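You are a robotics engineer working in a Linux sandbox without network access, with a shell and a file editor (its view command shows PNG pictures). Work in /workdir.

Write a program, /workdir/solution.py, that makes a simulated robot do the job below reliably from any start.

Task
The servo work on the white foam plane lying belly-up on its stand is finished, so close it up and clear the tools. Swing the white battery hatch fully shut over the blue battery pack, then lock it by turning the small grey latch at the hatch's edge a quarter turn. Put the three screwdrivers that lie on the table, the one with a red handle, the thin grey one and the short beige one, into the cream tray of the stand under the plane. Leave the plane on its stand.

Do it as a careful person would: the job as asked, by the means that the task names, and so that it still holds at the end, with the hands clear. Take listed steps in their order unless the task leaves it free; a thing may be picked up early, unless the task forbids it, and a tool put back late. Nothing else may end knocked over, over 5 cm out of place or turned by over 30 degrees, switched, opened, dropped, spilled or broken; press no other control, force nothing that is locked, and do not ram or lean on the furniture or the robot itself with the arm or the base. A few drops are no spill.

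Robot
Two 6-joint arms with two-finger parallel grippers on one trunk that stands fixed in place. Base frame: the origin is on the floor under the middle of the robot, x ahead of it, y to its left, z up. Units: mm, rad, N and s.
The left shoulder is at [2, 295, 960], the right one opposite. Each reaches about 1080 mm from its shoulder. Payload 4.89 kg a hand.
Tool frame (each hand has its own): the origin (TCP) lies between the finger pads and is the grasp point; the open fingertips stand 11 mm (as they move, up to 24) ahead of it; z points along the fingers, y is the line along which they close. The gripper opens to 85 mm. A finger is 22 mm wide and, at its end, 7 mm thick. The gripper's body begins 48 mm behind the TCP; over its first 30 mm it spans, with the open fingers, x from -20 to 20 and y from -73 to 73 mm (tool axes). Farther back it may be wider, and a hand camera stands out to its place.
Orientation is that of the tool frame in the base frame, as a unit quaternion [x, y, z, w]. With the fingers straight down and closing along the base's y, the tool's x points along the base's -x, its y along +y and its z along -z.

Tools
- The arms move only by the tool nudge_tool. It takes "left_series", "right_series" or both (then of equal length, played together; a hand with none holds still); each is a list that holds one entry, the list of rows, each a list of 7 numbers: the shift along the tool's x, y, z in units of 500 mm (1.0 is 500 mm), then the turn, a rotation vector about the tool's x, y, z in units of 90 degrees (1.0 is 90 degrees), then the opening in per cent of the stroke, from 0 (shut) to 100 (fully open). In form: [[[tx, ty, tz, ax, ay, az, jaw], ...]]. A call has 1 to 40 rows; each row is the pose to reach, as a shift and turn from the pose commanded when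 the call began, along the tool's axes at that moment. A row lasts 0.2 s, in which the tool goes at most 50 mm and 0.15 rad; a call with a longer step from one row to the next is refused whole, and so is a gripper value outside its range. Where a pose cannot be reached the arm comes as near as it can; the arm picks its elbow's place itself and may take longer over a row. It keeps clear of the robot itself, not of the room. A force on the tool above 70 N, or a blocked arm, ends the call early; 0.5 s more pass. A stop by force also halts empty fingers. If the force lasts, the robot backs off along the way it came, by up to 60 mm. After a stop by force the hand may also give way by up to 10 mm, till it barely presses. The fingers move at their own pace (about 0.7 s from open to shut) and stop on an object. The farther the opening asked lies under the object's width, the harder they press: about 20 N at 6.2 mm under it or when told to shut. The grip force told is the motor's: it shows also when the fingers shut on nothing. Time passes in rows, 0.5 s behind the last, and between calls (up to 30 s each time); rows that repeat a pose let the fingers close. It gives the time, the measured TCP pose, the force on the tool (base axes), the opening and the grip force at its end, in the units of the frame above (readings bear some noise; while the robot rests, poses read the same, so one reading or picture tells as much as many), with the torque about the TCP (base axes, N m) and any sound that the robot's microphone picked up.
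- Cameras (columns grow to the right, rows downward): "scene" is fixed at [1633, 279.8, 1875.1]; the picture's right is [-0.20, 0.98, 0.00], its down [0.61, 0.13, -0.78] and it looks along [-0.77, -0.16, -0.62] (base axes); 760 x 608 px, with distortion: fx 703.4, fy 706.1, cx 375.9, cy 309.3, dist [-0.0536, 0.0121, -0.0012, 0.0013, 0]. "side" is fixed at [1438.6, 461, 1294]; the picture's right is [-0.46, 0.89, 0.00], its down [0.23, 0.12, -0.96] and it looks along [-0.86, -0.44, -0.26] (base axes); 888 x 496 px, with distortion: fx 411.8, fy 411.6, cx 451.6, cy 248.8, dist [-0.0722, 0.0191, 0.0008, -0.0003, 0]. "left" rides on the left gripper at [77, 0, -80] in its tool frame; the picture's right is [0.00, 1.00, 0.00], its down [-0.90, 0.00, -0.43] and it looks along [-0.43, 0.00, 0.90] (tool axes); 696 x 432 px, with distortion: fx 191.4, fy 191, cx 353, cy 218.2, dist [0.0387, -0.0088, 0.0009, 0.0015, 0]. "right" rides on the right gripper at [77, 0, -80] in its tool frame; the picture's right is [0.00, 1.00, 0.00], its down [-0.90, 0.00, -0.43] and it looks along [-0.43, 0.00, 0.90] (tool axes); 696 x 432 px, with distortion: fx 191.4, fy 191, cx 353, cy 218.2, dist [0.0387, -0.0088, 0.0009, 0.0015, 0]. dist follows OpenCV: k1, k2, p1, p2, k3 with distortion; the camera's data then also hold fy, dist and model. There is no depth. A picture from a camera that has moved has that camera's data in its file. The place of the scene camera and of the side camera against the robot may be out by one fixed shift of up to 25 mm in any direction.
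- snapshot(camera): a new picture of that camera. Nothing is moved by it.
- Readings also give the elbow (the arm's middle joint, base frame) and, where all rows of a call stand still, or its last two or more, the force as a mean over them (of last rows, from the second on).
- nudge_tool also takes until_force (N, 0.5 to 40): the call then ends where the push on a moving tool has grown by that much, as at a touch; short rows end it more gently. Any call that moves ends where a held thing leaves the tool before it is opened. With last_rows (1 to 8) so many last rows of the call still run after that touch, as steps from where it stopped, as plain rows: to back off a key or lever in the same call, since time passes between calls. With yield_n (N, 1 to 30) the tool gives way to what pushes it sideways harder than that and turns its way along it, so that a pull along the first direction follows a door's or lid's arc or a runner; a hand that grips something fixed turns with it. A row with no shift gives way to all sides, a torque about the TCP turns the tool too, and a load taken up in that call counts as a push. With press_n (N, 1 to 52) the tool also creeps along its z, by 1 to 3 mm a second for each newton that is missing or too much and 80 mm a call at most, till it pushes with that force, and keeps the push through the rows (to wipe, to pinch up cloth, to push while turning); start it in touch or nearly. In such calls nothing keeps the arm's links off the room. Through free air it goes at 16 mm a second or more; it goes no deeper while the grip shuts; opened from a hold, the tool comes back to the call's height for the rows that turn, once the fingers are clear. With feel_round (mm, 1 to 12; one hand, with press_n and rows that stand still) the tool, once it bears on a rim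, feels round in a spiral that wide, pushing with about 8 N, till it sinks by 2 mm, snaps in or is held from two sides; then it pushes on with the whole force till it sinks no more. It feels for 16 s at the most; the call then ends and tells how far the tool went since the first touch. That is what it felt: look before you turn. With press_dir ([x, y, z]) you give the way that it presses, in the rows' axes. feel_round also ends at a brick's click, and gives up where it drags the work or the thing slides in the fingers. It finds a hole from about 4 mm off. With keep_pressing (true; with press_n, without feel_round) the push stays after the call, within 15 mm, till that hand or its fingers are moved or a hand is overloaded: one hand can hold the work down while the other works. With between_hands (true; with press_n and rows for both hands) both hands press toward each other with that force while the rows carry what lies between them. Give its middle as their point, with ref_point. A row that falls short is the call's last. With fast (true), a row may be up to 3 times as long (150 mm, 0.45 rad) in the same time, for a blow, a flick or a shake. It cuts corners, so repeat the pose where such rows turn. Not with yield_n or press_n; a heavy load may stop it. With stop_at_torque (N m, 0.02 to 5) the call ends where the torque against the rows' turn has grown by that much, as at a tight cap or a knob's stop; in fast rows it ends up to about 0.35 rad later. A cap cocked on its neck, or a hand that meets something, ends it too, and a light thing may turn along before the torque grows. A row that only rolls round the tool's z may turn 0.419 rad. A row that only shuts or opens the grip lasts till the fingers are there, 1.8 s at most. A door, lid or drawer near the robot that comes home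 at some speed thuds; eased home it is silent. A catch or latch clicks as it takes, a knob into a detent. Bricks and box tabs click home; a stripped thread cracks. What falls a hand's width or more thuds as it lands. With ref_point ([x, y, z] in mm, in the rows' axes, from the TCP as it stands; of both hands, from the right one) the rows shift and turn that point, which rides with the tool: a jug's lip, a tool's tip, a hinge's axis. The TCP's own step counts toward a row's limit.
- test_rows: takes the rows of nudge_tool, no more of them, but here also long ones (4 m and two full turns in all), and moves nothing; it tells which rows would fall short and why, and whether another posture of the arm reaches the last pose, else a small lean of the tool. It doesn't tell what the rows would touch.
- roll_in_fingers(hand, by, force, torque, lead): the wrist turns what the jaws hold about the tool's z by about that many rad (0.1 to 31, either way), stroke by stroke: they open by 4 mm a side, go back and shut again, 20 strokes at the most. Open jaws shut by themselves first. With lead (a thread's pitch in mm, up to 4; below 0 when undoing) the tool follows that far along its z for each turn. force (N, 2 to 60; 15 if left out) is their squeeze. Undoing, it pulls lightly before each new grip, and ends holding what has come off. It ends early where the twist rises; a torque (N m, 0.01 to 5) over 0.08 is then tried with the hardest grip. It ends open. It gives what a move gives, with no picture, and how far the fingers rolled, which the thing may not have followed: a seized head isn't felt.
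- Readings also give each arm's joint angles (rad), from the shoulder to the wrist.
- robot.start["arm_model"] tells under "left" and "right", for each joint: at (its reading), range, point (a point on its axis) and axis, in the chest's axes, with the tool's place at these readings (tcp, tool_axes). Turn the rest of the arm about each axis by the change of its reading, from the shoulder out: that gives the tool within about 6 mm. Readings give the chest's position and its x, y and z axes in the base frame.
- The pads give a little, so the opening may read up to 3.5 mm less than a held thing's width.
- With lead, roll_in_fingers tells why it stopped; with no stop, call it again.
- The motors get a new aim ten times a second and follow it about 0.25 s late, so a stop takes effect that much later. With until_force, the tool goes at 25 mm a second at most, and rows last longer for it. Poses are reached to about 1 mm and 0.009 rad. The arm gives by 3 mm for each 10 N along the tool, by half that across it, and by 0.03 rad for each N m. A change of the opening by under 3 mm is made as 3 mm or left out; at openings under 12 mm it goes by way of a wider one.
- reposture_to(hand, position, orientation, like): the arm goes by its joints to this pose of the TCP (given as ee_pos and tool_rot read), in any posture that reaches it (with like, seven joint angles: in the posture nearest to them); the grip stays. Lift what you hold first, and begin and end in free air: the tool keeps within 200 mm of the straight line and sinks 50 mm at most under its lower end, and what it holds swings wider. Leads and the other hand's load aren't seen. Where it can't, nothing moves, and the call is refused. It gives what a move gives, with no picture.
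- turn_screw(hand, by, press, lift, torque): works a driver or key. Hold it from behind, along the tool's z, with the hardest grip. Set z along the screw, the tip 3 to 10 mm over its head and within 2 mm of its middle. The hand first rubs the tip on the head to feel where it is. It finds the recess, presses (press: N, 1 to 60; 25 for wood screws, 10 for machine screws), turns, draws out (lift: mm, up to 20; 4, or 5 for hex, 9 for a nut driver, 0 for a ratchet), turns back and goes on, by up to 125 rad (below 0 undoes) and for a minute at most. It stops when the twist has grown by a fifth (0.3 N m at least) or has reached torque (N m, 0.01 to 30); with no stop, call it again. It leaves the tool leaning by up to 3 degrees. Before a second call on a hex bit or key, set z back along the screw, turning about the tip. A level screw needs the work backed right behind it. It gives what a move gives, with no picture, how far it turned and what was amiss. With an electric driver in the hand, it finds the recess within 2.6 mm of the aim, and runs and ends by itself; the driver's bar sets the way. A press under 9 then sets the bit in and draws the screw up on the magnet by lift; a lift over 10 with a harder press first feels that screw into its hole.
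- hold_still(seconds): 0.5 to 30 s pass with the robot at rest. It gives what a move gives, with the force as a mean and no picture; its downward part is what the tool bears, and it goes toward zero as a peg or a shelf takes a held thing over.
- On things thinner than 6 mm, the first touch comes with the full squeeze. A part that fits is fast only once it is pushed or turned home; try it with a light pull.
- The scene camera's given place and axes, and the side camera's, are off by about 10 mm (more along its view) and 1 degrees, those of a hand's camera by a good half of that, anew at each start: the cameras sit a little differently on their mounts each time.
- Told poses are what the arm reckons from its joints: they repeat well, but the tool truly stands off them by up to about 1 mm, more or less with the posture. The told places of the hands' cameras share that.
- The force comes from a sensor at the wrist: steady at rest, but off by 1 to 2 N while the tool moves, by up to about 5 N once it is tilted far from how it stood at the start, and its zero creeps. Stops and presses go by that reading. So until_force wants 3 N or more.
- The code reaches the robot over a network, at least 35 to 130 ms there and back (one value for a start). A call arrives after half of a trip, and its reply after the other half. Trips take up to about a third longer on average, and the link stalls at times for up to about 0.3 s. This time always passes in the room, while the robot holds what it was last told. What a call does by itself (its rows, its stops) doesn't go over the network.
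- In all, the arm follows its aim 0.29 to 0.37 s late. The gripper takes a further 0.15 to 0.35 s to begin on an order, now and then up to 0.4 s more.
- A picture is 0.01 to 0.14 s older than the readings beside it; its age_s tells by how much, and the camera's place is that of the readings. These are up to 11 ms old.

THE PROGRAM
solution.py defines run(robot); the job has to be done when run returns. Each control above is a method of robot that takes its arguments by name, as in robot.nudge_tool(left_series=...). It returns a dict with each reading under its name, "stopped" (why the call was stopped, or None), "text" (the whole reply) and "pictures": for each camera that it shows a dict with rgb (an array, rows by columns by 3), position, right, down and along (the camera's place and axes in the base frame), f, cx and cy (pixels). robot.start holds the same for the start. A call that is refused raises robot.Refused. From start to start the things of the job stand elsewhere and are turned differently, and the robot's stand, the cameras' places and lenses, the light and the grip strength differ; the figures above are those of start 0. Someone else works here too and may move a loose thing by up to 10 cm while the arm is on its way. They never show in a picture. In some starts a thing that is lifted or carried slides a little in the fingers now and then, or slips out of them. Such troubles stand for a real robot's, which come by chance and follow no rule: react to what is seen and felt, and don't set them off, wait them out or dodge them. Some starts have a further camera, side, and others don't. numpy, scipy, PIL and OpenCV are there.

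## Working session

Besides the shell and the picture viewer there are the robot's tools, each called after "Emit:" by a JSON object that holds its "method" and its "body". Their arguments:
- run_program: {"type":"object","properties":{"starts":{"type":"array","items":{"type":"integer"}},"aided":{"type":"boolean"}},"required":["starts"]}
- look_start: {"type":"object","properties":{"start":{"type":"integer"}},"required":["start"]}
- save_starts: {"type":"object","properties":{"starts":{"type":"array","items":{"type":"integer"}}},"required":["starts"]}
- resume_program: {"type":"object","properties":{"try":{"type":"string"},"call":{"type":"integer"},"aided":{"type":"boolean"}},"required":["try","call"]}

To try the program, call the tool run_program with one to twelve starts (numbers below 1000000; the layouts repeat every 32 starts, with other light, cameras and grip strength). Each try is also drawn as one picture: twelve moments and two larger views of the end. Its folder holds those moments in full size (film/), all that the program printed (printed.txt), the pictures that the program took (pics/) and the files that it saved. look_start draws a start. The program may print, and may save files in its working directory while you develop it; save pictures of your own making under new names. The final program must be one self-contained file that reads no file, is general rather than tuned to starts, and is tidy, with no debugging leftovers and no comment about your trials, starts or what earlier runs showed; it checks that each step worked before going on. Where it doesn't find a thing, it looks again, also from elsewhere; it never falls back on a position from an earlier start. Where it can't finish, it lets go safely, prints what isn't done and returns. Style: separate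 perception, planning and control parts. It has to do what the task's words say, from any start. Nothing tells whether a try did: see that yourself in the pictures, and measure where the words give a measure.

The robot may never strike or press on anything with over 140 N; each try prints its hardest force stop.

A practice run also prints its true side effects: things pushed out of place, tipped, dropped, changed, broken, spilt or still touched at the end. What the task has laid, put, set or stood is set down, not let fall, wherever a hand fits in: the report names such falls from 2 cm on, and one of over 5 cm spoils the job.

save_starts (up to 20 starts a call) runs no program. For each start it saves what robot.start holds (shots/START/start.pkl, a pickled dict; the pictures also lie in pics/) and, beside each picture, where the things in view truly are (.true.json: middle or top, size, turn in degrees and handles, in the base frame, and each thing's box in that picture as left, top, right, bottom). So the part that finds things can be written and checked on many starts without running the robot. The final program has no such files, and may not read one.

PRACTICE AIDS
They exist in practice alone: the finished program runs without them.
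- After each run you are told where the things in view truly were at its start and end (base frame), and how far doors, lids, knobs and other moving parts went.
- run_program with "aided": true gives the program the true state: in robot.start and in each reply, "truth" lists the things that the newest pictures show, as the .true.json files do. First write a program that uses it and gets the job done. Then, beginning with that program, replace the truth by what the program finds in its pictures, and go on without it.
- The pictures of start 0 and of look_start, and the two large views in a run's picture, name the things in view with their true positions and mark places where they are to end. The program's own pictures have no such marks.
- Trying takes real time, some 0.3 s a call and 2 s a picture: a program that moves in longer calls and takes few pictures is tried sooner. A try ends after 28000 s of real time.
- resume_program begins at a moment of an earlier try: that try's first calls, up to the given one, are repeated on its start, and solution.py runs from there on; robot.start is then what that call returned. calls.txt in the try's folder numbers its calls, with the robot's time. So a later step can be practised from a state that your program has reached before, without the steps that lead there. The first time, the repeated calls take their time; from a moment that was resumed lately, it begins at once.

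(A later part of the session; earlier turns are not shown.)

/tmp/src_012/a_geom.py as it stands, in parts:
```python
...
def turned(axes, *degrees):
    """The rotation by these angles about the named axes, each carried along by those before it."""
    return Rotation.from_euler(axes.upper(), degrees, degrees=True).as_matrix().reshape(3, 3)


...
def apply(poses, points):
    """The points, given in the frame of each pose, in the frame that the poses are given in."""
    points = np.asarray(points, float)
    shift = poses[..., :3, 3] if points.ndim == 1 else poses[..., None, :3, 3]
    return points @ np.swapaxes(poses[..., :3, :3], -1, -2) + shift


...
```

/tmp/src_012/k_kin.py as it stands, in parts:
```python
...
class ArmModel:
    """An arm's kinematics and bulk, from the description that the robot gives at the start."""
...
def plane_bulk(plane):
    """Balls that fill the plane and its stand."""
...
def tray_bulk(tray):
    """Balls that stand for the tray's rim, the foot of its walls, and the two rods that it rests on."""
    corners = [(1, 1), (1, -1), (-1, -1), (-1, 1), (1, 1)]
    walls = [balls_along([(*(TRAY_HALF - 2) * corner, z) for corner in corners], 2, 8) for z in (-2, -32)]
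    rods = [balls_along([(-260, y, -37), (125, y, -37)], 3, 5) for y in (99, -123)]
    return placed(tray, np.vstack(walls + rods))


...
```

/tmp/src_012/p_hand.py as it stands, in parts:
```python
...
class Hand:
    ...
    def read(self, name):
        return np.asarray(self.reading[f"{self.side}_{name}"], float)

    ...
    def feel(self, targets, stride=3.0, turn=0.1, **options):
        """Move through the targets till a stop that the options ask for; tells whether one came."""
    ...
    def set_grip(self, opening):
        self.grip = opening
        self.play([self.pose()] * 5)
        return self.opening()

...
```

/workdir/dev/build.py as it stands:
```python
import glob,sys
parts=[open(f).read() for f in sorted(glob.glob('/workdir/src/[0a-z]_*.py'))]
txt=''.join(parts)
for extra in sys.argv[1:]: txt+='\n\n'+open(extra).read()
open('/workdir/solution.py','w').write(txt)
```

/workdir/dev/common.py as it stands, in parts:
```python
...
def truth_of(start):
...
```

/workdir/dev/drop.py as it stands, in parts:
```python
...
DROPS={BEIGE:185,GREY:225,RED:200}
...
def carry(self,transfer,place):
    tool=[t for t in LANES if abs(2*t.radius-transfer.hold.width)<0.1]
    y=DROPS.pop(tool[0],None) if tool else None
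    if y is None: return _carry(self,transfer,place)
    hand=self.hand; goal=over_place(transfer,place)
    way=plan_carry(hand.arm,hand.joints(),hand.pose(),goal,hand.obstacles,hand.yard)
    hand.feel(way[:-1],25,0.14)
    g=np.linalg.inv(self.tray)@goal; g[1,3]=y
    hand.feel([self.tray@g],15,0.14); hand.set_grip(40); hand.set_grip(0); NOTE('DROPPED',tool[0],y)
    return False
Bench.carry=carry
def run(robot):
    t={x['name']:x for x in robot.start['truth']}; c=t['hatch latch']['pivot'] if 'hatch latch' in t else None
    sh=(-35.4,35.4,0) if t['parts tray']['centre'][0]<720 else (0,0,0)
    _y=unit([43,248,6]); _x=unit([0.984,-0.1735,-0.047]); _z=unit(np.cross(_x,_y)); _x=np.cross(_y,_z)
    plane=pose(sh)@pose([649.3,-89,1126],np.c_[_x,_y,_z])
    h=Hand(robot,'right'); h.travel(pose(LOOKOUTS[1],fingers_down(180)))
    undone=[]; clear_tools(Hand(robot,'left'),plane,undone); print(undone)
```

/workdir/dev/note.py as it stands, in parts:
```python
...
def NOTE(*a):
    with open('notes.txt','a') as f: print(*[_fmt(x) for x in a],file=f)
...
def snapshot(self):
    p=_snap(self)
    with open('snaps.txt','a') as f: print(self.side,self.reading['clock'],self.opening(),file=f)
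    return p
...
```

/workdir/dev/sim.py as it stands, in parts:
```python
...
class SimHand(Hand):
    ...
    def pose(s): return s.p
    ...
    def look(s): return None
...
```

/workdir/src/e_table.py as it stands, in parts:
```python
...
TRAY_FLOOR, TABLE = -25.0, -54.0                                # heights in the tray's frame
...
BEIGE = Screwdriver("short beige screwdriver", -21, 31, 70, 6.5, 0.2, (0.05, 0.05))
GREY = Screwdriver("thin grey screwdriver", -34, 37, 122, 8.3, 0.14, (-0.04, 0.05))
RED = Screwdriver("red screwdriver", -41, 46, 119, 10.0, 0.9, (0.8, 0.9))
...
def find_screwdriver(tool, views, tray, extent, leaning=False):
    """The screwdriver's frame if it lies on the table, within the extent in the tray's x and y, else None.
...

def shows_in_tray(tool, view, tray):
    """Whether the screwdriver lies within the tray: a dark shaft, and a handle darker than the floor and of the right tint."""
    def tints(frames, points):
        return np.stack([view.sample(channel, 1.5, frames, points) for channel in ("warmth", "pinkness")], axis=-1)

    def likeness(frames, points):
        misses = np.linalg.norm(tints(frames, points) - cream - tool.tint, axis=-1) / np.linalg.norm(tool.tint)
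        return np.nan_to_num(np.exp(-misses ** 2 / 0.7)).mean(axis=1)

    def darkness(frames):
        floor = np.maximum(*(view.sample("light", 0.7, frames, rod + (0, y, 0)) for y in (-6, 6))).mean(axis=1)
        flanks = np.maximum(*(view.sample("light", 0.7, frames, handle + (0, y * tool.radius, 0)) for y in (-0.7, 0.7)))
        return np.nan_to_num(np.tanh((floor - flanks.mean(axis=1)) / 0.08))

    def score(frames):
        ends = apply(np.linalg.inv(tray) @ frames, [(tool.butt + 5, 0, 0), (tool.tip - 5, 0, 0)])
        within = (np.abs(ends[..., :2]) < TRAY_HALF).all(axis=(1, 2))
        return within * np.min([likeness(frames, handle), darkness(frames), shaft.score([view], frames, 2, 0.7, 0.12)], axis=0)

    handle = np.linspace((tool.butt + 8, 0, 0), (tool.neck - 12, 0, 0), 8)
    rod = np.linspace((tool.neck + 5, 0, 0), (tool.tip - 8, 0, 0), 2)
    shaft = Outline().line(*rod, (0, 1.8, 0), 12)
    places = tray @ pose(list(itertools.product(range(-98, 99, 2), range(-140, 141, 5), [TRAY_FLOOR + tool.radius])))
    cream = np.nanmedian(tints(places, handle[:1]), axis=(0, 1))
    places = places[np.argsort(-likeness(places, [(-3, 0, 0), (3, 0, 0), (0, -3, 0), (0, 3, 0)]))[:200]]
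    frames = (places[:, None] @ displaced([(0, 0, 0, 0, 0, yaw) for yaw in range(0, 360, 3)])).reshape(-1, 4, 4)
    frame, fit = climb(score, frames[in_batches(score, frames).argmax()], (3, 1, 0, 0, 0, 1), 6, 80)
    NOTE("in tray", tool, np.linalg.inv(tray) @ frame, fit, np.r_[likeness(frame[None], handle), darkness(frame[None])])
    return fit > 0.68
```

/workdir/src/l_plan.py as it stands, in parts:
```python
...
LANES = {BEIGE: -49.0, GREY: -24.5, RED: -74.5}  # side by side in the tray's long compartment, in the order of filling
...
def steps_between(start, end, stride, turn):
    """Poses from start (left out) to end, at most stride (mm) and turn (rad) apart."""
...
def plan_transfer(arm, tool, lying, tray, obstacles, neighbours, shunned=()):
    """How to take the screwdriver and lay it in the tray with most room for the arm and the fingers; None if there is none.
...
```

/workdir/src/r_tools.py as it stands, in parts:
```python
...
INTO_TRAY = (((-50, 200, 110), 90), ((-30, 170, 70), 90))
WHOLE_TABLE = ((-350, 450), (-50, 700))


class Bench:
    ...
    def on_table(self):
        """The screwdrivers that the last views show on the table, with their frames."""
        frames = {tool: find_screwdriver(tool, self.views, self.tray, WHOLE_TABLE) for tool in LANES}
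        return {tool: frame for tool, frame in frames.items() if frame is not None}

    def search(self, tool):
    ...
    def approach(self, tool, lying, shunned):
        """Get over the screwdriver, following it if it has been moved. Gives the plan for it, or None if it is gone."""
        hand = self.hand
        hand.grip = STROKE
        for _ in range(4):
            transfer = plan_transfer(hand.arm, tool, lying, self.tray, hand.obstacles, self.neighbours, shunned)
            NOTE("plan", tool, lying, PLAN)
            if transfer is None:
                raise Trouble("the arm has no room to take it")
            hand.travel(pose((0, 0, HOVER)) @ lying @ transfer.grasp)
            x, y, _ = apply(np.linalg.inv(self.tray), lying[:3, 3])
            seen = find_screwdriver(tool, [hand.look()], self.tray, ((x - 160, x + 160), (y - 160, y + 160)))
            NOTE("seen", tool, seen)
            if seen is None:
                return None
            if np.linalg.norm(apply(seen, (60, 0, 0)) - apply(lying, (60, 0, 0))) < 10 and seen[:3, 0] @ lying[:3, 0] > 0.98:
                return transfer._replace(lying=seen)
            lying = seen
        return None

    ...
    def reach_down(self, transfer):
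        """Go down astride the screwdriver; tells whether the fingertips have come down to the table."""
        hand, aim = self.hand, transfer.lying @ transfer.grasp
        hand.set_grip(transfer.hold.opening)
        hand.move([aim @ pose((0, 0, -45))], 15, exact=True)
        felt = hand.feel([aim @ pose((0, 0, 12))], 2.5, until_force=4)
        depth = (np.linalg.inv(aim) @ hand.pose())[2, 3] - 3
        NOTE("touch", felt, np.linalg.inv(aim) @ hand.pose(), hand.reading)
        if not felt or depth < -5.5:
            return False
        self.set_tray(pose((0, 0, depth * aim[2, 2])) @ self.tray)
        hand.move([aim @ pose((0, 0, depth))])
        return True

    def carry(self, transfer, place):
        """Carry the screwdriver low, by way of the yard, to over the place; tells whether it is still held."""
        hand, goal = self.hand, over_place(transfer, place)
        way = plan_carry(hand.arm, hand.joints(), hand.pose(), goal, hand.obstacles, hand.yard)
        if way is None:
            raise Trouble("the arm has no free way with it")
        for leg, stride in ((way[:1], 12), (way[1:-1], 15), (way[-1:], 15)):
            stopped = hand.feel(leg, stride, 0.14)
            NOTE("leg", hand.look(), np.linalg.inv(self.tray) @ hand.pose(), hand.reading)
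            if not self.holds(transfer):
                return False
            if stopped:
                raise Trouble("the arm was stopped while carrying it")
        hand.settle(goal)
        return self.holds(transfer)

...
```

View /tmp/m.png

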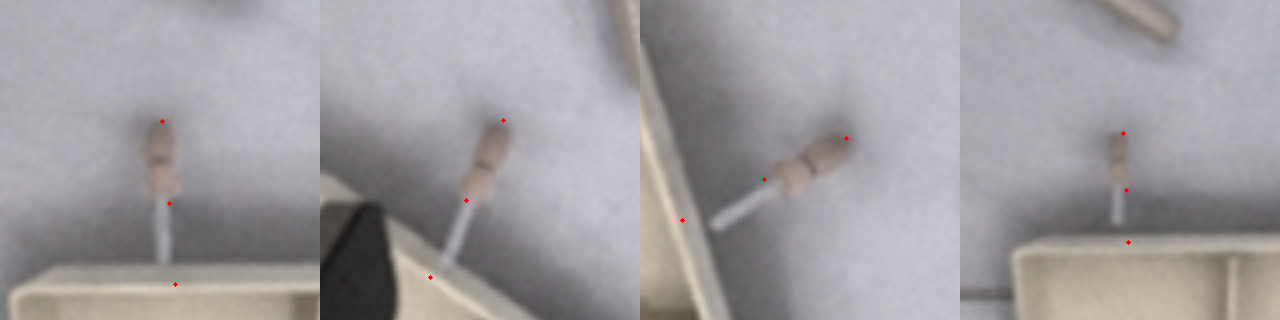

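```bash
cd /workdir && python3 - <<'EOF'
def sub(p,a,b):
    s=open(p).read(); assert s.count(a)==1,(p,a,s.count(a)); open(p,'w').write(s.replace(a,b))
p='src/r_tools.py'
sub(p,'''WHOLE_TABLE = ((-350, 450), (-50, 700))
''','''WHOLE_TABLE, BY_THE_TRAY = ((-350, 450), (-50, 700)), ((-200, 100), (60, 360))
''')
sub(p,'''        frames = {tool: find_screwdriver(tool, self.views, self.tray, WHOLE_TABLE) for tool in LANES}
        return {tool: frame for tool, frame in frames.items() if frame is not None}
''','''        found = {}
        for tool, (extent, leaning) in itertools.product(LANES, ((WHOLE_TABLE, False), (BY_THE_TRAY, True))):
            frame = None if tool in found else find_screwdriver(tool, self.views, self.tray, extent, leaning)
            if frame is not None:
                found[tool] = frame
        return found
''')
sub(p,'''            seen = find_screwdriver(tool, [hand.look()], self.tray, ((x - 160, x + 160), (y - 160, y + 160)))
''','''            views, far = ([hand.look(), *self.views], 30) if leans(lying) else ([hand.look()], 160)
            seen = find_screwdriver(tool, views, self.tray, ((x - far, x + far), (y - far, y + far)), leans(lying))
''')
sub(p,'''        """Go down astride the screwdriver; tells whether the fingertips have come down to the table."""''','''        """Go down astride the screwdriver, to the table if it lies flat; tells whether the fingers have got there."""''')
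sub(p,'''        felt = hand.feel([aim @ pose((0, 0, 12))], 2.5, until_force=4)
''','''        if leans(transfer.lying):
            hand.feel([aim], 2.5, until_force=4)
            return (np.linalg.inv(aim) @ hand.pose())[2, 3] > -6
        felt = hand.feel([aim @ pose((0, 0, 12))], 2.5, until_force=4)
''')
sub(p,'''(way[1:-1], 15), (way[-1:], 15)''','''(way[1:-1], 15), (way[-1:], 25)''')
sub('src/e_table.py','''def shows_in_tray(''','''def leans(frame):
    return abs(frame[2, 0]) > 1e-3


def shows_in_tray(''')
sub('src/k_kin.py','''    """Balls that stand for the tray's rim, the foot of its walls, and the two rods that it rests on."""''','''    """Balls that stand for the tray's rim, the foot of its walls, the two rods that it rests on, and the table."""''')
sub('src/k_kin.py','''np.vstack(walls + rods))''','''np.vstack([*walls, *rods, (0, 250, TABLE - 5 - 1e5, 1e5)]))''')
EOF
cat > dev/t.py <<'EOF'
from common import *
for s in (0,3):
  st=pickle.load(open(f'shots/{s}/start.pkl','rb')); arm=ArmModel(st,'left'); tr=truth_of(s); T=tr['tray']; ob=np.vstack([plane_bulk(tr['plane']),tray_bulk(T)])
  for tool,y,sl in ((RED,200,28),(RED,175,40),(RED,245,20),(GREY,200,30),(GREY,250,20),(GREY,170,45),(BEIGE,185,40),(BEIGE,200,35),(BEIGE,170,50),(RED,175,-15)):
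    rise=-np.sin(np.radians(sl))*(tool.butt if sl>0 else tool.tip)
    ly=T@pose((LANES[tool],y,TABLE+tool.radius+rise),turned('zy',-90 if sl>0 else 90,-sl))
    t=plan_transfer(arm,tool,ly,T,ob,[]); print(s,tool.name,y,sl,t and np.round(PLAN))
EOF
python3 dev/t.py;  OMP_NUM_THREADS=1 python3 dev/sim.py | awk '{print $1,$(NF-2),$(NF-1)} /FAIL/{print}' | tr '\n' ';'
```

```text
0 red screwdriver 200 28 [  0.  36. 180.  -5.   0.   0.  18.  18.]
0 red screwdriver 175 40 [  0.  36. 180.  -5.   0.   0.  18.  18.]
0 red screwdriver 245 20 [  0.  36. 180.  -5.   0.   0.  18.  18.]
0 thin grey screwdriver 200 30 [  0.  33. 180.  -5.   0.   0.  18.  18.]
0 thin grey screwdriver 250 20 [  0.  33. 180.  -5.   0.   0.  18.  18.]
0 thin grey screwdriver 170 45 [  0.  33. 180.  -5.   0.   0.  18.  18.]
0 short beige screwdriver 185 40 [  0.  29. 180.   0.   0.   0.  18.  18.]
0 short beige screwdriver 200 35 [  0.  29. 180.   0.   0.   0.  18.  18.]
0 short beige screwdriver 170 50 [  9.  29. 180.   0.   0.   0.  18.  18.]
0 red screwdriver 175 -15 [  0.  36. 180.  -5.   0.   0.  18.  18.]
3 red screwdriver 200 28 [  0.  36. 180.  -5.   0.   0.  18.  17.]
3 red screwdriver 175 40 [  0.  36. 180.  -5.   0.   0.  18.  17.]
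3 red screwdriver 245 20 [  0.  36. 180.  -5.   0.   0.  18.  17.]
3 thin grey screwdriver 200 30 [  0.  33. 180.   0.   0.   4.  14.  14.]
3 thin grey screwdriver 250 20 [  0.  33. 180.   0.   0.   4.  16.  16.]
3 thin grey screwdriver 170 45 [  0.  33. 180.  -5.   0.   4.  17.  17.]
3 short beige screwdriver 185 40 [  0.  29. 180.   0.   0.   0.  18.  18.]
3 short beige screwdriver 200 35 [  0.  29. 180.   0.   0.   0.  18.  18.]
3 short beige screwdriver 170 50 [  9.  29. 180.   0.   0.   0.  18.  18.]
3 red screwdriver 175 -15 [  0.  36. 180.  -5.   0.   0.  18.  17.]
0 13.9 5;1 13.8 5;2 13.9 5;3 13.7 0;4 13.9 5;5 13.9 5;6 13.9 5;7 13.9 5;8 13.9 5;9 13.8 5;10 13.9 5;11 13.9 5;12 13.9 7;13 7.5 5;14 14.7 8;15 13.9 5;16 13.9 5;17 13.8 5;18 13.9 5;19 13.9 5;20 13.9 5;21 13.9 5;22 14.7 8;23 13.9 5;24 13.9 5;25 13.9 5;26 7.7 5;27 13.9 5;28 13.9 5;29 13.9 5;30 14.6 0;31 13.9 5;
```

```bash
cd /workdir && python3 - <<'EOF'
s=open('dev/drop.py').read()
a=s.index('    g=np.linalg.inv(self.tray)@goal'); b=s.index('    return False')
s=s[:a]+'''    poses=steps_between(hand.pose(),goal,25,0.14)+[goal]*3
    steps=np.linalg.inv(hand.pose())@np.array(poses); tw=Rotation.from_matrix(steps[:,:3,:3]).as_rotvec()
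    ys=(np.linalg.inv(self.tray)@np.array(poses))[:,1,3]
    rows=np.column_stack([steps[:,:3,3]/500,tw/(np.pi/2),np.where(ys<y,36,0)])
    hand.reading=hand.robot.nudge_tool(left_series=[rows.tolist()]); hand.set_grip(0); NOTE('DROPPED',tool[0],y)
    for t in hand.robot.snapshot(camera='scene').get('truth',[]):
        if 'screwdriver' in t['name']: NOTE('   truth',t['name'],apply(np.linalg.inv(self.tray),t['centre']).round(),t['yaw'])
'''+s[b:]
s=s.replace('''def run(robot):
''','''def run(robot):
    r=np.random.default_rng(int(abs(robot.start['left_ee_pos'][0])*10))
    DROPS.update({BEIGE:r.uniform(170,225),GREY:r.uniform(170,265),RED:r.uniform(170,265)})
''')
open('dev/drop.py','w').write(s)
EOF
python3 dev/build.py dev/note.py dev/drop.py
```

```text
(no output)
```

Emit:
{"method": "run_program", "body": {"starts": [1,3,5,7], "aided": true}}

```text
start 1: the program ran to its end; ended at 263 s after 134 calls; force stops 0; side effects: driver was dropped, not set down; fine screwdriver was let fall 7 cm into its place; picture: runs/015_start1/film.png
truly, at the start (base frame, mm): battery hatch middle [721.0, -140.0, 1166.0], turned to 80.0 degrees (shut 0.0, open 165.0); hatch latch middle [650.0, -86.0, 1131.0], turned to 90.0 degrees (shut 0.0, open 90.0); flat screwdriver middle [776.0, 322.0, 770.0], turned -54.0 degrees; parts tray middle [741.0, -72.0, 797.0], turned 168.0 degrees; fine screwdriver middle [716.0, 232.0, 768.0], turned 135.0 degrees; pocket screwdriver middle [640.0, 166.0, 766.0], turned 135.0 degrees; elevator link adjuster middle [246.0, -55.0, 1092.0], turned to 360.0 degrees (shut 0.0, open 1080.0); elevator middle [209.0, -11.0, 1068.0], turned to 3.0 degrees (shut 0.0, open 30.0); right main wheel middle [646.0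, 38.0, 1200.0], turned to -0.2 degrees (shut 0.0, open 360.0); rudder middle [181.0, -3.0, 976.0], turned to -3.0 degrees (shut 0.0, open 35.0)
truly, at the end (base frame, mm): battery hatch middle [721.0, -140.0, 1166.0], turned to 80.0 degrees (shut 0.0, open 165.0); hatch latch middle [650.0, -86.0, 1131.0], turned to 90.0 degrees (shut 0.0, open 90.0); flat screwdriver middle [668.0, 2.0, 798.0], turned -106.0 degrees; parts tray middle [740.0, -72.0, 797.0], turned 169.0 degrees; fine screwdriver middle [714.0, 73.0, 768.0], turned 153.0 degrees; pocket screwdriver middle [695.0, 29.0, 795.0], turned -104.0 degrees; left main wheel middle [603.0, -210.0, 1193.0], turned to -0.2 degrees (shut 0.0, open 360.0); right main wheel middle [646.0, 38.0, 1200.0], turned to -0.2 degrees (shut 0.0, open 360.0); hook-and-loop tab middle [698.0, -79.0, 1087.0], turned 170.0 degrees; blue pack plug middle [778.0, -94.0, 1082.0], turned 170.0 degrees; elevator trim slider middle [942.0, 111.0, 815.0], slid to 0.0 (shut -9.0, open 9.0); foam trainer plane middle [589.0, -76.0, 1037.0], turned 170.0 degrees; elevator stick middle [960.0, 80.0, 831.0], turned to -0.0 degrees (shut 0.0, open 25.0); battery pack middle [694.0, -108.0, 1074.0], turned 170.0 degrees; servo tester knob middle [890.0, 390.0, 785.0], turned to -120.0 degrees (shut -120.0, open 120.0); servo horn middle [849.0, 424.0, 788.0], turned to -45.0 degrees (shut 0.0, open 60.0)
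truly, parts that move: battery hatch turns from 0 (shut) to 165 (open) degrees: 80 at the start, 80 to 80 on the way, 80 at the end; hatch latch turns from 0 (shut) to 90 (open) degrees: 90 at the start, 90 to 90 on the way, 90 at the end; elevator link adjuster turns from 0 (shut) to 1080 (open) degrees: 360 at the start, 360 to 360 on the way, 360 at the end; elevator turns from 0 (shut) to 30 (open) degrees: 3 at the start, 3 to 3 on the way, 3 at the end; right main wheel turns from 0 (shut) to 360 (open) degrees: -0.2 at the start, -0.2 to -0.2 on the way, -0.2 at the end; rudder turns from 0 (shut) to 35 (open) degrees: -3 at the start, -3 to -3 on the way, -3 at the end; left main wheel turns from 0 (shut) to 360 (open) degrees: -0.2 at the start, -0.2 to -0.2 on the way, -0.2 at the end; elevator stick turns from 0 (shut) to 25 (open) degrees: -0 at the start, -0 to -0 on the way, -0 at the end
['putting the thin grey screwdriver into the tray: it was not found']

start 3: the program ran to its end; ended at 362 s after 178 calls; force stops 0; side effects: none; picture: runs/015_start3/film.png
truly, at the start (base frame, mm): battery hatch middle [686.0, -105.0, 1166.0], turned to 80.0 degrees (shut 0.0, open 165.0); hatch latch middle [615.0, -51.0, 1131.0], turned to 90.0 degrees (shut 0.0, open 90.0); flat screwdriver middle [761.0, 363.0, 770.0], turned 95.0 degrees; parts tray middle [705.0, -36.0, 797.0], turned 168.0 degrees; fine screwdriver middle [681.0, 267.0, 768.0], turned 135.0 degrees; pocket screwdriver middle [605.0, 202.0, 766.0], turned 135.0 degrees; left main wheel middle [567.0, -175.0, 1194.0], turned to -0.2 degrees (shut 0.0, open 360.0); right main wheel middle [611.0, 73.0, 1200.0], turned to -0.2 degrees (shut 0.0, open 360.0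); elevator link adjuster middle [211.0, -20.0, 1092.0], turned to 360.0 degrees (shut 0.0, open 1080.0); rudder link adjuster middle [219.0, 45.0, 1033.0], turned to -360.0 degrees (shut 0.0, open 1080.0); elevator middle [173.0, 25.0, 1068.0], turned to 3.0 degrees (shut 0.0, open 30.0); foam trainer plane middle [554.0, -41.0, 1037.0], turned 170.0 degrees; battery strap middle [656.0, -80.0, 1086.0], its own corners [[661.0, -94.0, 1064.0], [645.0, -92.0, 1065.0], [653.0, -53.0, 1090.0], [669.0, -56.0, 1089.0]], 79% lying open; battery pack middle [659.0, -72.0, 1074.0], turned 170.0 degrees; rudder middle [146.0, 33.0, 976.0], turned to -3.0 degrees (shut 0.0, open 35.0)
truly, at the end (base frame, mm): battery hatch middle [686.0, -105.0, 1166.0], turned to 79.9 degrees (shut 0.0, open 165.0); hatch latch middle [615.0, -51.0, 1131.0], turned to 90.0 degrees (shut 0.0, open 90.0); flat screwdriver middle [645.0, 34.0, 798.0], turned -101.0 degrees; parts tray middle [705.0, -35.0, 797.0], turned 168.0 degrees; fine screwdriver middle [696.0, 28.0, 797.0], turned -101.0 degrees; pocket screwdriver middle [670.0, 56.0, 795.0], turned -101.0 degrees; left main wheel middle [567.0, -175.0, 1193.0], turned to -0.1 degrees (shut 0.0, open 360.0); right main wheel middle [611.0, 73.0, 1200.0], turned to -0.1 degrees (shut 0.0, open 360.0); hook-and-loop tab middle [663.0, -44.0, 1087.0], turned 170.0 degrees; elevator trim slider middle [907.0, 146.0, 815.0], slid to 0.0 (shut -9.0, open 9.0); servo tester knob middle [855.0, 425.0, 785.0], turned to -120.0 degrees (shut -120.0, open 120.0); servo horn middle [813.0, 459.0, 788.0], turned to -45.0 degrees (shut 0.0, open 60.0); elevator stick middle [925.0, 115.0, 831.0], turned to -0.0 degrees (shut 0.0, open 25.0); foam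 trainer plane middle [554.0, -41.0, 1037.0], turned 170.0 degrees; battery pack middle [659.0, -72.0, 1074.0], turned 170.0 degrees; transmitter power switch middle [949.0, 159.0, 814.0], slid to 11.0 (shut 0.0, open 11.0)
truly, parts that move: battery hatch turns from 0 (shut) to 165 (open) degrees: 80 at the start, 79.9 to 80 on the way, 79.9 at the end; hatch latch turns from 0 (shut) to 90 (open) degrees: 90 at the start, 90 to 90 on the way, 90 at the end; left main wheel turns from 0 (shut) to 360 (open) degrees: -0.2 at the start, -0.2 to -0.1 on the way, -0.1 at the end; right main wheel turns from 0 (shut) to 360 (open) degrees: -0.2 at the start, -0.2 to -0.1 on the way, -0.1 at the end; elevator link adjuster turns from 0 (shut) to 1080 (open) degrees: 360 at the start, 360 to 360 on the way, 360 at the end; rudder link adjuster turns from 0 (shut) to 1080 (open) degrees: -360 at the start, -360 to -360 on the way, -360 at the end; elevator turns from 0 (shut) to 30 (open) degrees: 3 at the start, 3 to 3 on the way, 3 at the end; rudder turns from 0 (shut) to 35 (open) degrees: -3 at the start, -3 to -3 on the way, -3 at the end
[]

start 5: the program ran to its end; ended at 337 s after 158 calls; force stops 0; side effects: none; picture: runs/015_start5/film.png
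truly, at the start (base frame, mm): battery hatch middle [721.0, -140.0, 1166.0], turned to 80.0 degrees (shut 0.0, open 165.0); hatch latch middle [650.0, -86.0, 1131.0], turned to 90.0 degrees (shut 0.0, open 90.0); flat screwdriver middle [839.0, 259.0, 770.0], turned -8.0 degrees; parts tray middle [741.0, -72.0, 797.0], turned 168.0 degrees; fine screwdriver middle [716.0, 232.0, 768.0], turned 135.0 degrees; pocket screwdriver middle [640.0, 166.0, 766.0], turned 135.0 degrees; elevator link adjuster middle [246.0, -55.0, 1092.0], turned to 360.0 degrees (shut 0.0, open 1080.0); left main wheel middle [603.0, -210.0, 1194.0], turned to -0.2 degrees (shut 0.0, open 360.0); elevator middle [209.0, -11.0, 1068.0], turned to 3.0 degrees (shut 0.0, open 30.0); rudder link adjuster middle [255.0, 10.0, 1033.0], turned to -360.0 degrees (shut 0.0, open 1080.0); right main wheel middle [646.0, 38.0, 1200.0], turned to -0.2 degrees (shut 0.0, open 360.0); foam trainer plane middle [589.0, -76.0, 1037.0], turned 170.0 degrees; battery strap middle [692.0, -115.0, 1086.0], its own corners [[696.0, -130.0, 1064.0], [680.0, -127.0, 1065.0], [688.0, -88.0, 1090.0], [704.0, -91.0, 1089.0]], 79% lying open; rudder middle [181.0, -3.0, 976.0], turned to -3.0 degrees (shut 0.0, open 35.0); battery pack middle [694.0, -108.0, 1074.0], turned 170.0 degrees; hook-and-loop tab middle [698.0, -79.0, 1087.0], turned 170.0 degrees
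truly, at the end (base frame, mm): battery hatch middle [721.0, -140.0, 1166.0], turned to 79.9 degrees (shut 0.0, open 165.0); hatch latch middle [650.0, -86.0, 1131.0], turned to 90.0 degrees (shut 0.0, open 90.0); flat screwdriver middle [679.0, -1.0, 798.0], turned -101.0 degrees; parts tray middle [740.0, -71.0, 797.0], turned 169.0 degrees; fine screwdriver middle [727.0, -8.0, 797.0], turned -100.0 degrees; pocket screwdriver middle [778.0, 72.0, 766.0], turned -50.0 degrees; left main wheel middle [603.0, -210.0, 1193.0], turned to -0.1 degrees (shut 0.0, open 360.0); right main wheel middle [646.0, 38.0, 1200.0], turned to -0.1 degrees (shut 0.0, open 360.0); hook-and-loop tab middle [698.0, -79.0, 1087.0], turned 170.0 degrees; blue pack plug middle [778.0, -94.0, 1082.0], turned 170.0 degrees; elevator trim slider middle [942.0, 111.0, 815.0], slid to 0.0 (shut -9.0, open 9.0); foam trainer plane middle [589.0, -76.0, 1037.0], turned 170.0 degrees; elevator stick middle [960.0, 80.0, 831.0], turned to -0.0 degrees (shut 0.0, open 25.0); battery pack middle [694.0, -108.0, 1074.0], turned 170.0 degrees; servo tester knob middle [890.0, 390.0, 785.0], turned to -120.0 degrees (shut -120.0, open 120.0); servo horn middle [849.0, 424.0, 788.0], turned to -45.0 degrees (shut 0.0, open 60.0)
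truly, parts that move: battery hatch turns from 0 (shut) to 165 (open) degrees: 80 at the start, 79.9 to 80 on the way, 79.9 at the end; hatch latch turns from 0 (shut) to 90 (open) degrees: 90 at the start, 90 to 90 on the way, 90 at the end; elevator link adjuster turns from 0 (shut) to 1080 (open) degrees: 360 at the start, 360 to 360 on the way, 360 at the end; left main wheel turns from 0 (shut) to 360 (open) degrees: -0.2 at the start, -0.2 to -0.1 on the way, -0.1 at the end; elevator turns from 0 (shut) to 30 (open) degrees: 3 at the start, 3 to 3 on the way, 3 at the end; rudder link adjuster turns from 0 (shut) to 1080 (open) degrees: -360 at the start, -360 to -360 on the way, -360 at the end; right main wheel turns from 0 (shut) to 360 (open) degrees: -0.2 at the start, -0.2 to -0.1 on the way, -0.1 at the end; rudder turns from 0 (shut) to 35 (open) degrees: -3 at the start, -3 to -3 on the way, -3 at the end
['putting the short beige screwdriver into the tray: it was not found']

start 7: the program ran to its end; ended at 296 s after 143 calls; force stops 0; side effects: none; picture: runs/015_start7/film.png
truly, at the start (base frame, mm): battery hatch middle [686.0, -105.0, 1166.0], turned to 80.0 degrees (shut 0.0, open 165.0); hatch latch middle [615.0, -51.0, 1131.0], turned to 90.0 degrees (shut 0.0, open 90.0); flat screwdriver middle [774.0, 302.0, 770.0], turned -12.0 degrees; parts tray middle [705.0, -36.0, 797.0], turned 168.0 degrees; fine screwdriver middle [681.0, 267.0, 768.0], turned 135.0 degrees; pocket screwdriver middle [605.0, 202.0, 766.0], turned 135.0 degrees; left main wheel middle [567.0, -175.0, 1194.0], turned to -0.2 degrees (shut 0.0, open 360.0); elevator link adjuster middle [211.0, -20.0, 1092.0], turned to 360.0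 degrees (shut 0.0, open 1080.0); right main wheel middle [611.0, 73.0, 1200.0], turned to -0.2 degrees (shut 0.0, open 360.0); rudder link adjuster middle [219.0, 45.0, 1033.0], turned to -360.0 degrees (shut 0.0, open 1080.0); elevator middle [173.0, 25.0, 1068.0], turned to 3.0 degrees (shut 0.0, open 30.0); foam trainer plane middle [554.0, -41.0, 1037.0], turned 170.0 degrees; battery strap middle [656.0, -80.0, 1086.0], its own corners [[661.0, -94.0, 1064.0], [645.0, -92.0, 1065.0], [653.0, -53.0, 1090.0], [669.0, -56.0, 1089.0]], 79% lying open; hook-and-loop tab middle [663.0, -44.0, 1087.0], turned 170.0 degrees; battery pack middle [659.0, -72.0, 1074.0], turned 170.0 degrees; rudder middle [146.0, 33.0, 976.0], turned to -3.0 degrees (shut 0.0, open 35.0)
truly, at the end (base frame, mm): battery hatch middle [686.0, -105.0, 1166.0], turned to 79.9 degrees (shut 0.0, open 165.0); hatch latch middle [615.0, -51.0, 1131.0], turned to 90.0 degrees (shut 0.0, open 90.0); flat screwdriver middle [645.0, 33.0, 798.0], turned -101.0 degrees; parts tray middle [705.0, -37.0, 797.0], turned 169.0 degrees; fine screwdriver middle [694.0, 26.0, 797.0], turned -102.0 degrees; pocket screwdriver middle [677.0, 53.0, 795.0], turned -101.0 degrees; left main wheel middle [567.0, -175.0, 1193.0], turned to -0.1 degrees (shut 0.0, open 360.0); right main wheel middle [611.0, 73.0, 1200.0], turned to -0.1 degrees (shut 0.0, open 360.0); hook-and-loop tab middle [663.0, -44.0, 1087.0], turned 170.0 degrees; blue pack plug middle [743.0, -59.0, 1082.0], turned 170.0 degrees; elevator trim slider middle [907.0, 146.0, 815.0], slid to 0.0 (shut -9.0, open 9.0); foam trainer plane middle [554.0, -41.0, 1037.0], turned 170.0 degrees; elevator stick middle [925.0, 115.0, 831.0], turned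 to -0.0 degrees (shut 0.0, open 25.0); battery pack middle [659.0, -73.0, 1074.0], turned 170.0 degrees; servo tester knob middle [855.0, 425.0, 785.0], turned to -120.0 degrees (shut -120.0, open 120.0); servo horn middle [813.0, 459.0, 788.0], turned to -45.0 degrees (shut 0.0, open 60.0)
truly, parts that move: battery hatch turns from 0 (shut) to 165 (open) degrees: 80 at the start, 79.9 to 80 on the way, 79.9 at the end; hatch latch turns from 0 (shut) to 90 (open) degrees: 90 at the start, 90 to 90 on the way, 90 at the end; left main wheel turns from 0 (shut) to 360 (open) degrees: -0.2 at the start, -0.2 to -0.1 on the way, -0.1 at the end; elevator link adjuster turns from 0 (shut) to 1080 (open) degrees: 360 at the start, 360 to 360 on the way, 360 at the end; right main wheel turns from 0 (shut) to 360 (open) degrees: -0.2 at the start, -0.2 to -0.1 on the way, -0.1 at the end; rudder link adjuster turns from 0 (shut) to 1080 (open) degrees: -360 at the start, -360 to -360 on the way, -360 at the end; elevator turns from 0 (shut) to 30 (open) degrees: 3 at the start, 3 to 3 on the way, 3 at the end; rudder turns from 0 (shut) to 35 (open) degrees: -3 at the start, -3 to -3 on the way, -3 at the end
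[]
```

```bash
cd /workdir; ls; ls src dev runs; wc -l src/*.py
```

```text
dev
out
pics
runs
shots
solution.py
src
start0
dev:
ba0.py
build.py
cam0.py
colstat.py
common.py
drop.py
ex1.py
ex2.py
ex3.py
fitfeat.py
lib0.py
mont.py
note.py
padfit.py
sdstat.py
sim.py
simshift.py
summ.py
t.py
t2.py
traystat.py

runs:
003_start6
004_start6
005_start3
006_start3
007_start3
008_start12
008_start13
008_start23
008_start26
009_start12
010_start32
010_start33
010_start37
010_start39
010_start40
010_start60
011_start32
011_start40
012_start34
012_start35
012_start36
012_start38
012_start41
012_start42
012_start43
012_start44
012_start45
012_start46
012_start47
012_start48
014_start0
015_start1
015_start3
015_start5
015_start7

src:
a_geom.py
b_view.py
c_calib.py
d_plane.py
e_table.py
k_kin.py
l_plan.py
p_hand.py
q_plane.py
r_tools.py
   60 src/a_geom.py
  111 src/b_view.py
   95 src/c_calib.py
   83 src/d_plane.py
  158 src/e_table.py
  129 src/k_kin.py
  151 src/l_plan.py
  101 src/p_hand.py
  106 src/q_plane.py
  243 src/r_tools.py
 1237 total
```

```bash
cd /workdir; cat src/r_tools.py
```

```text
# ======================================================================== control: clearing the screwdrivers away
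# Places to look from: a point and the hand's yaw, in the tray's frame.

SURVEY = (((-40, 300, 250), 90), ((-60, 330, 170), 180), ((-60, 300, 150), 135), ((-50, 250, 140), 90))
FARTHER = (((60, 420, 200), 180), ((60, 420, 200), 90), ((-60, 480, 200), 135), ((-120, 300, 120), 180))
INTO_TRAY = (((-50, 200, 110), 90), ((-30, 170, 70), 90))
WHOLE_TABLE, BY_THE_TRAY = ((-350, 450), (-50, 700)), ((-200, 100), (60, 360))


class Bench:
    """The left hand's work at the tray, with what it knows of the tray and the table."""

    def __init__(self, hand, plane):
        self.hand, self.plane, self.views, self.neighbours = hand, plane, [], []
        under = levelled(plane) @ pose((26, 30, -310))
        self.set_tray(under @ pose((60, 0, 0)))
        for places in (SURVEY, FARTHER):
            self.look_from(places)
            self.views = hand.calibrate()
            tray, fit = find_tray(self.views, under, (126, 60, 20))
            NOTE("tray", tray, fit, hand.mount)
            if fit > 0.3:
                self.set_tray(tray)
                return
        raise Trouble("the tray was not found")

    def set_tray(self, tray):
        self.tray = tray
        self.hand.obstacles = np.vstack([plane_bulk(self.plane), tray_bulk(tray)])
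        self.hand.yard = apply(tray, (*YARD, 0))[:2]

    def look_from(self, places):
        """Views from those of the places that the hand can get to."""
        self.hand.grip, views = STROKE, []
        for point, yaw in places:
            way = self.hand.way_to(self.tray @ pose(point, fingers_down(yaw)))
            if way is not None:
                self.hand.move(way)
                views.append(self.hand.look())
            else:
                NOTE("no way to", point, yaw)
        return views

    def survey(self, places):
        """Look the table over anew, and follow the tray if it has been moved."""
        self.views = self.look_from(places)
        if len(self.views) > 2:
            tray, fit = find_tray(self.views, self.tray, (108, 108, 0))
            NOTE("tray again", np.linalg.inv(self.tray) @ tray, fit)
            if fit > 0.45 and np.linalg.norm(tray[:3, 3] - self.tray[:3, 3]) > 8:
                self.set_tray(tray)

    def on_table(self):
        """The screwdrivers that the last views show on the table, with their frames."""
        found = {}
        for tool, (extent, leaning) in itertools.product(LANES, ((WHOLE_TABLE, False), (BY_THE_TRAY, True))):
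            frame = None if tool in found else find_screwdriver(tool, self.views, self.tray, extent, leaning)
            if frame is not None:
                found[tool] = frame
        return found

    def search(self, tool):
        """Where the screwdriver lies on the table: by the last views, else by new ones from more and more places."""
        found = self.on_table()
        for places in (SURVEY[::-1], FARTHER):
            if tool not in found:
                self.survey(places)
                found = self.on_table()
        self.neighbours = [screwdriver_bulk(other, frame) for other, frame in found.items() if other != tool]
        return found.get(tool)

    def in_tray(self, tool):
        return any(shows_in_tray(tool, view, self.tray) for place in INTO_TRAY for view in self.look_from([place]))

    def approach(self, tool, lying, shunned):
        """Get over the screwdriver, following it if it has been moved. Gives the plan for it, or None if it is gone."""
        hand = self.hand
        hand.grip = STROKE
        for _ in range(4):
            transfer = plan_transfer(hand.arm, tool, lying, self.tray, hand.obstacles, self.neighbours, shunned)
            NOTE("plan", tool, lying, PLAN)
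            if transfer is None:
                raise Trouble("the arm has no room to take it")
            hand.travel(pose((0, 0, HOVER)) @ lying @ transfer.grasp)
            x, y, _ = apply(np.linalg.inv(self.tray), lying[:3, 3])
            views, far = ([hand.look(), *self.views], 30) if leans(lying) else ([hand.look()], 160)
            seen = find_screwdriver(tool, views, self.tray, ((x - far, x + far), (y - far, y + far)), leans(lying))
            NOTE("seen", tool, seen)
            if seen is None:
                return None
            if np.linalg.norm(apply(seen, (60, 0, 0)) - apply(lying, (60, 0, 0))) < 10 and seen[:3, 0] @ lying[:3, 0] > 0.98:
                return transfer._replace(lying=seen)
            lying = seen
        return None

    def holds(self, transfer):
        return self.hand.grip == 0 and max(transfer.hold.width - 5, 1) < self.hand.opening() < transfer.hold.width + 5

    def reach_down(self, transfer):
        """Go down astride the screwdriver, to the table if it lies flat; tells whether the fingers have got there."""
        hand, aim = self.hand, transfer.lying @ transfer.grasp
        hand.set_grip(transfer.hold.opening)
        hand.move([aim @ pose((0, 0, -45))], 15, exact=True)
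        if leans(transfer.lying):
            hand.feel([aim], 2.5, until_force=4)
            return (np.linalg.inv(aim) @ hand.pose())[2, 3] > -6
        felt = hand.feel([aim @ pose((0, 0, 12))], 2.5, until_force=4)
        depth = (np.linalg.inv(aim) @ hand.pose())[2, 3] - 3
        NOTE("touch", felt, np.linalg.inv(aim) @ hand.pose(), hand.reading)
        if not felt or depth < -5.5:
            return False
        self.set_tray(pose((0, 0, depth * aim[2, 2])) @ self.tray)
        hand.move([aim @ pose((0, 0, depth))])
        return True

    def carry(self, transfer, place):
        """Carry the screwdriver low, by way of the yard, to over the place; tells whether it is still held."""
        hand, goal = self.hand, over_place(transfer, place)
        way = plan_carry(hand.arm, hand.joints(), hand.pose(), goal, hand.obstacles, hand.yard)
        if way is None:
            raise Trouble("the arm has no free way with it")
        for leg, stride in ((way[:1], 12), (way[1:-1], 15), (way[-1:], 25)):
            stopped = hand.feel(leg, stride, 0.14)
            NOTE("leg", hand.look(), np.linalg.inv(self.tray) @ hand.pose(), hand.reading)
            if not self.holds(transfer):
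                return False
            if stopped:
                raise Trouble("the arm was stopped while carrying it")
        hand.settle(goal)
        return self.holds(transfer)

    def lower(self, transfer, place):
        """Lower the screwdriver till it meets something; tells whether that is what it is to lie on."""
        hand, aim = self.hand, place @ transfer.grasp
        felt = hand.feel([pose((0, 0, -10)) @ aim], 2, until_force=3.5)
        NOTE("laid", felt, np.linalg.inv(aim) @ hand.pose(), hand.pose()[2, 3] - aim[2, 3], hand.reading)
        return felt and hand.pose()[2, 3] - aim[2, 3] < 16

    def let_go(self):
        """Open the fingers just enough, draw them up and take the hand to the yard."""
        hand = self.hand
        if hand.grip == 0 and hand.opening() > 1:
            hand.set_grip(hand.opening() + 5)
        hand.rise(max(self.tray[2, 3] + CARRY + 8 + fingertip(0) - hand.pose()[2, 3], 10), 12)
        here = hand.pose()
        leads = ([pose((*hand.yard, here[2, 3] + 25), turned("z", swing) @ here[:3, :3])] for swing in (0, 25, -25))
        hand.move(roomiest(hand.arm, hand.joints(), here, list(leads), hand.obstacles) or [here])

    def move_over(self, transfer):
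        """Grip the screwdriver and lay it in the tray or, if it does not go in, back; tells whether it went in."""
        self.hand.set_grip(0)
        NOTE("grip", np.linalg.inv(transfer.lying @ transfer.grasp) @ self.hand.pose(), self.hand.reading)
        if self.holds(transfer) and self.carry(transfer, transfer.place) and self.lower(transfer, transfer.place):
            return True
        if self.holds(transfer) and self.carry(transfer, transfer.lying):
            self.lower(transfer, transfer.lying)
        return False

    def stow(self, tool):
        """Put the screwdriver into the tray, taking it anew if it has been moved or has slipped from the fingers."""
        shunned = []
        for _ in range(8):
            lying = self.search(tool)
            if lying is None:
                if self.in_tray(tool):
                    return
                raise Trouble("it was not found")
            transfer = self.approach(tool, lying, shunned)
            if transfer is not None:
                down = self.reach_down(transfer)
                laid = down and self.move_over(transfer)
                self.let_go()
                if laid and self.in_tray(tool):
                    return
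                if not down:
                    shunned.append(transfer.hold)
            self.views = []
        raise Trouble("it could not be held")

    def back_out(self):
        """After trouble: set down what the fingers hold, where they are, and take the hand up."""
        hand = self.hand
        if hand.grip == 0 and hand.opening() > 1:
            hand.feel([at_height(hand.pose(), self.tray[2, 3] + TABLE)], 2, until_force=3.5)
        self.let_go()


# ======================================================================== the job

def attempt(undone, what, step, *arguments):
    """Run a step and give its result; if it fails, note what is not done and give None."""
    try:
        return step(*arguments)
    except Trouble as trouble:
        undone.append(f"{what}: {trouble}")
        return None


def close_up(hand, undone):
    """Shut and lock the hatch. Gives the plane's frame, or None if the plane was not found."""
    located = attempt(undone, "shutting and locking the hatch", locate_plane, hand)
    if located is None:
        return None
    shut = attempt(undone, "shutting and locking the hatch", shut_hatch, hand, *located)
    locked = shut and attempt(undone, "locking the hatch", lock_latch, hand, *shut)
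    plane, _ = locked or shut or located
    attempt(undone, "taking the right hand away", withdraw, hand, plane)
    return plane


def clear_tools(hand, plane, undone):
    """Put each screwdriver into the tray; then look the table over, and see to any that still lies there."""
    bench = attempt(undone, "putting the screwdrivers into the tray", Bench, hand, plane)
    if bench is None:
        return
    left, troubles = list(LANES), {}
    for _ in range(2):
        for tool in left:
            troubles[tool] = []
            attempt(troubles[tool], f"putting the {tool.name} into the tray", bench.stow, tool)
            if troubles[tool]:
                attempt(troubles[tool], "letting go", bench.back_out)
        attempt(undone, "taking the left hand away", bench.survey, SURVEY[::-1])
        left = list(bench.on_table())
        if not left:
            break
    for tool, lines in troubles.items():
        undone += lines or [f"the {tool.name} still lies on the table"] * (tool in left)


def run(robot):
    undone = []
    plane = close_up(Hand(robot, "right"), undone)
    if plane is None:
        undone.append("putting the screwdrivers into the tray: the stand was not found")
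    else:
        clear_tools(Hand(robot, "left"), plane, undone)
    for line in undone:
        print("Not done:", line)
    if not undone:
        print("The hatch is shut and locked, and the three screwdrivers lie in the tray.")
```

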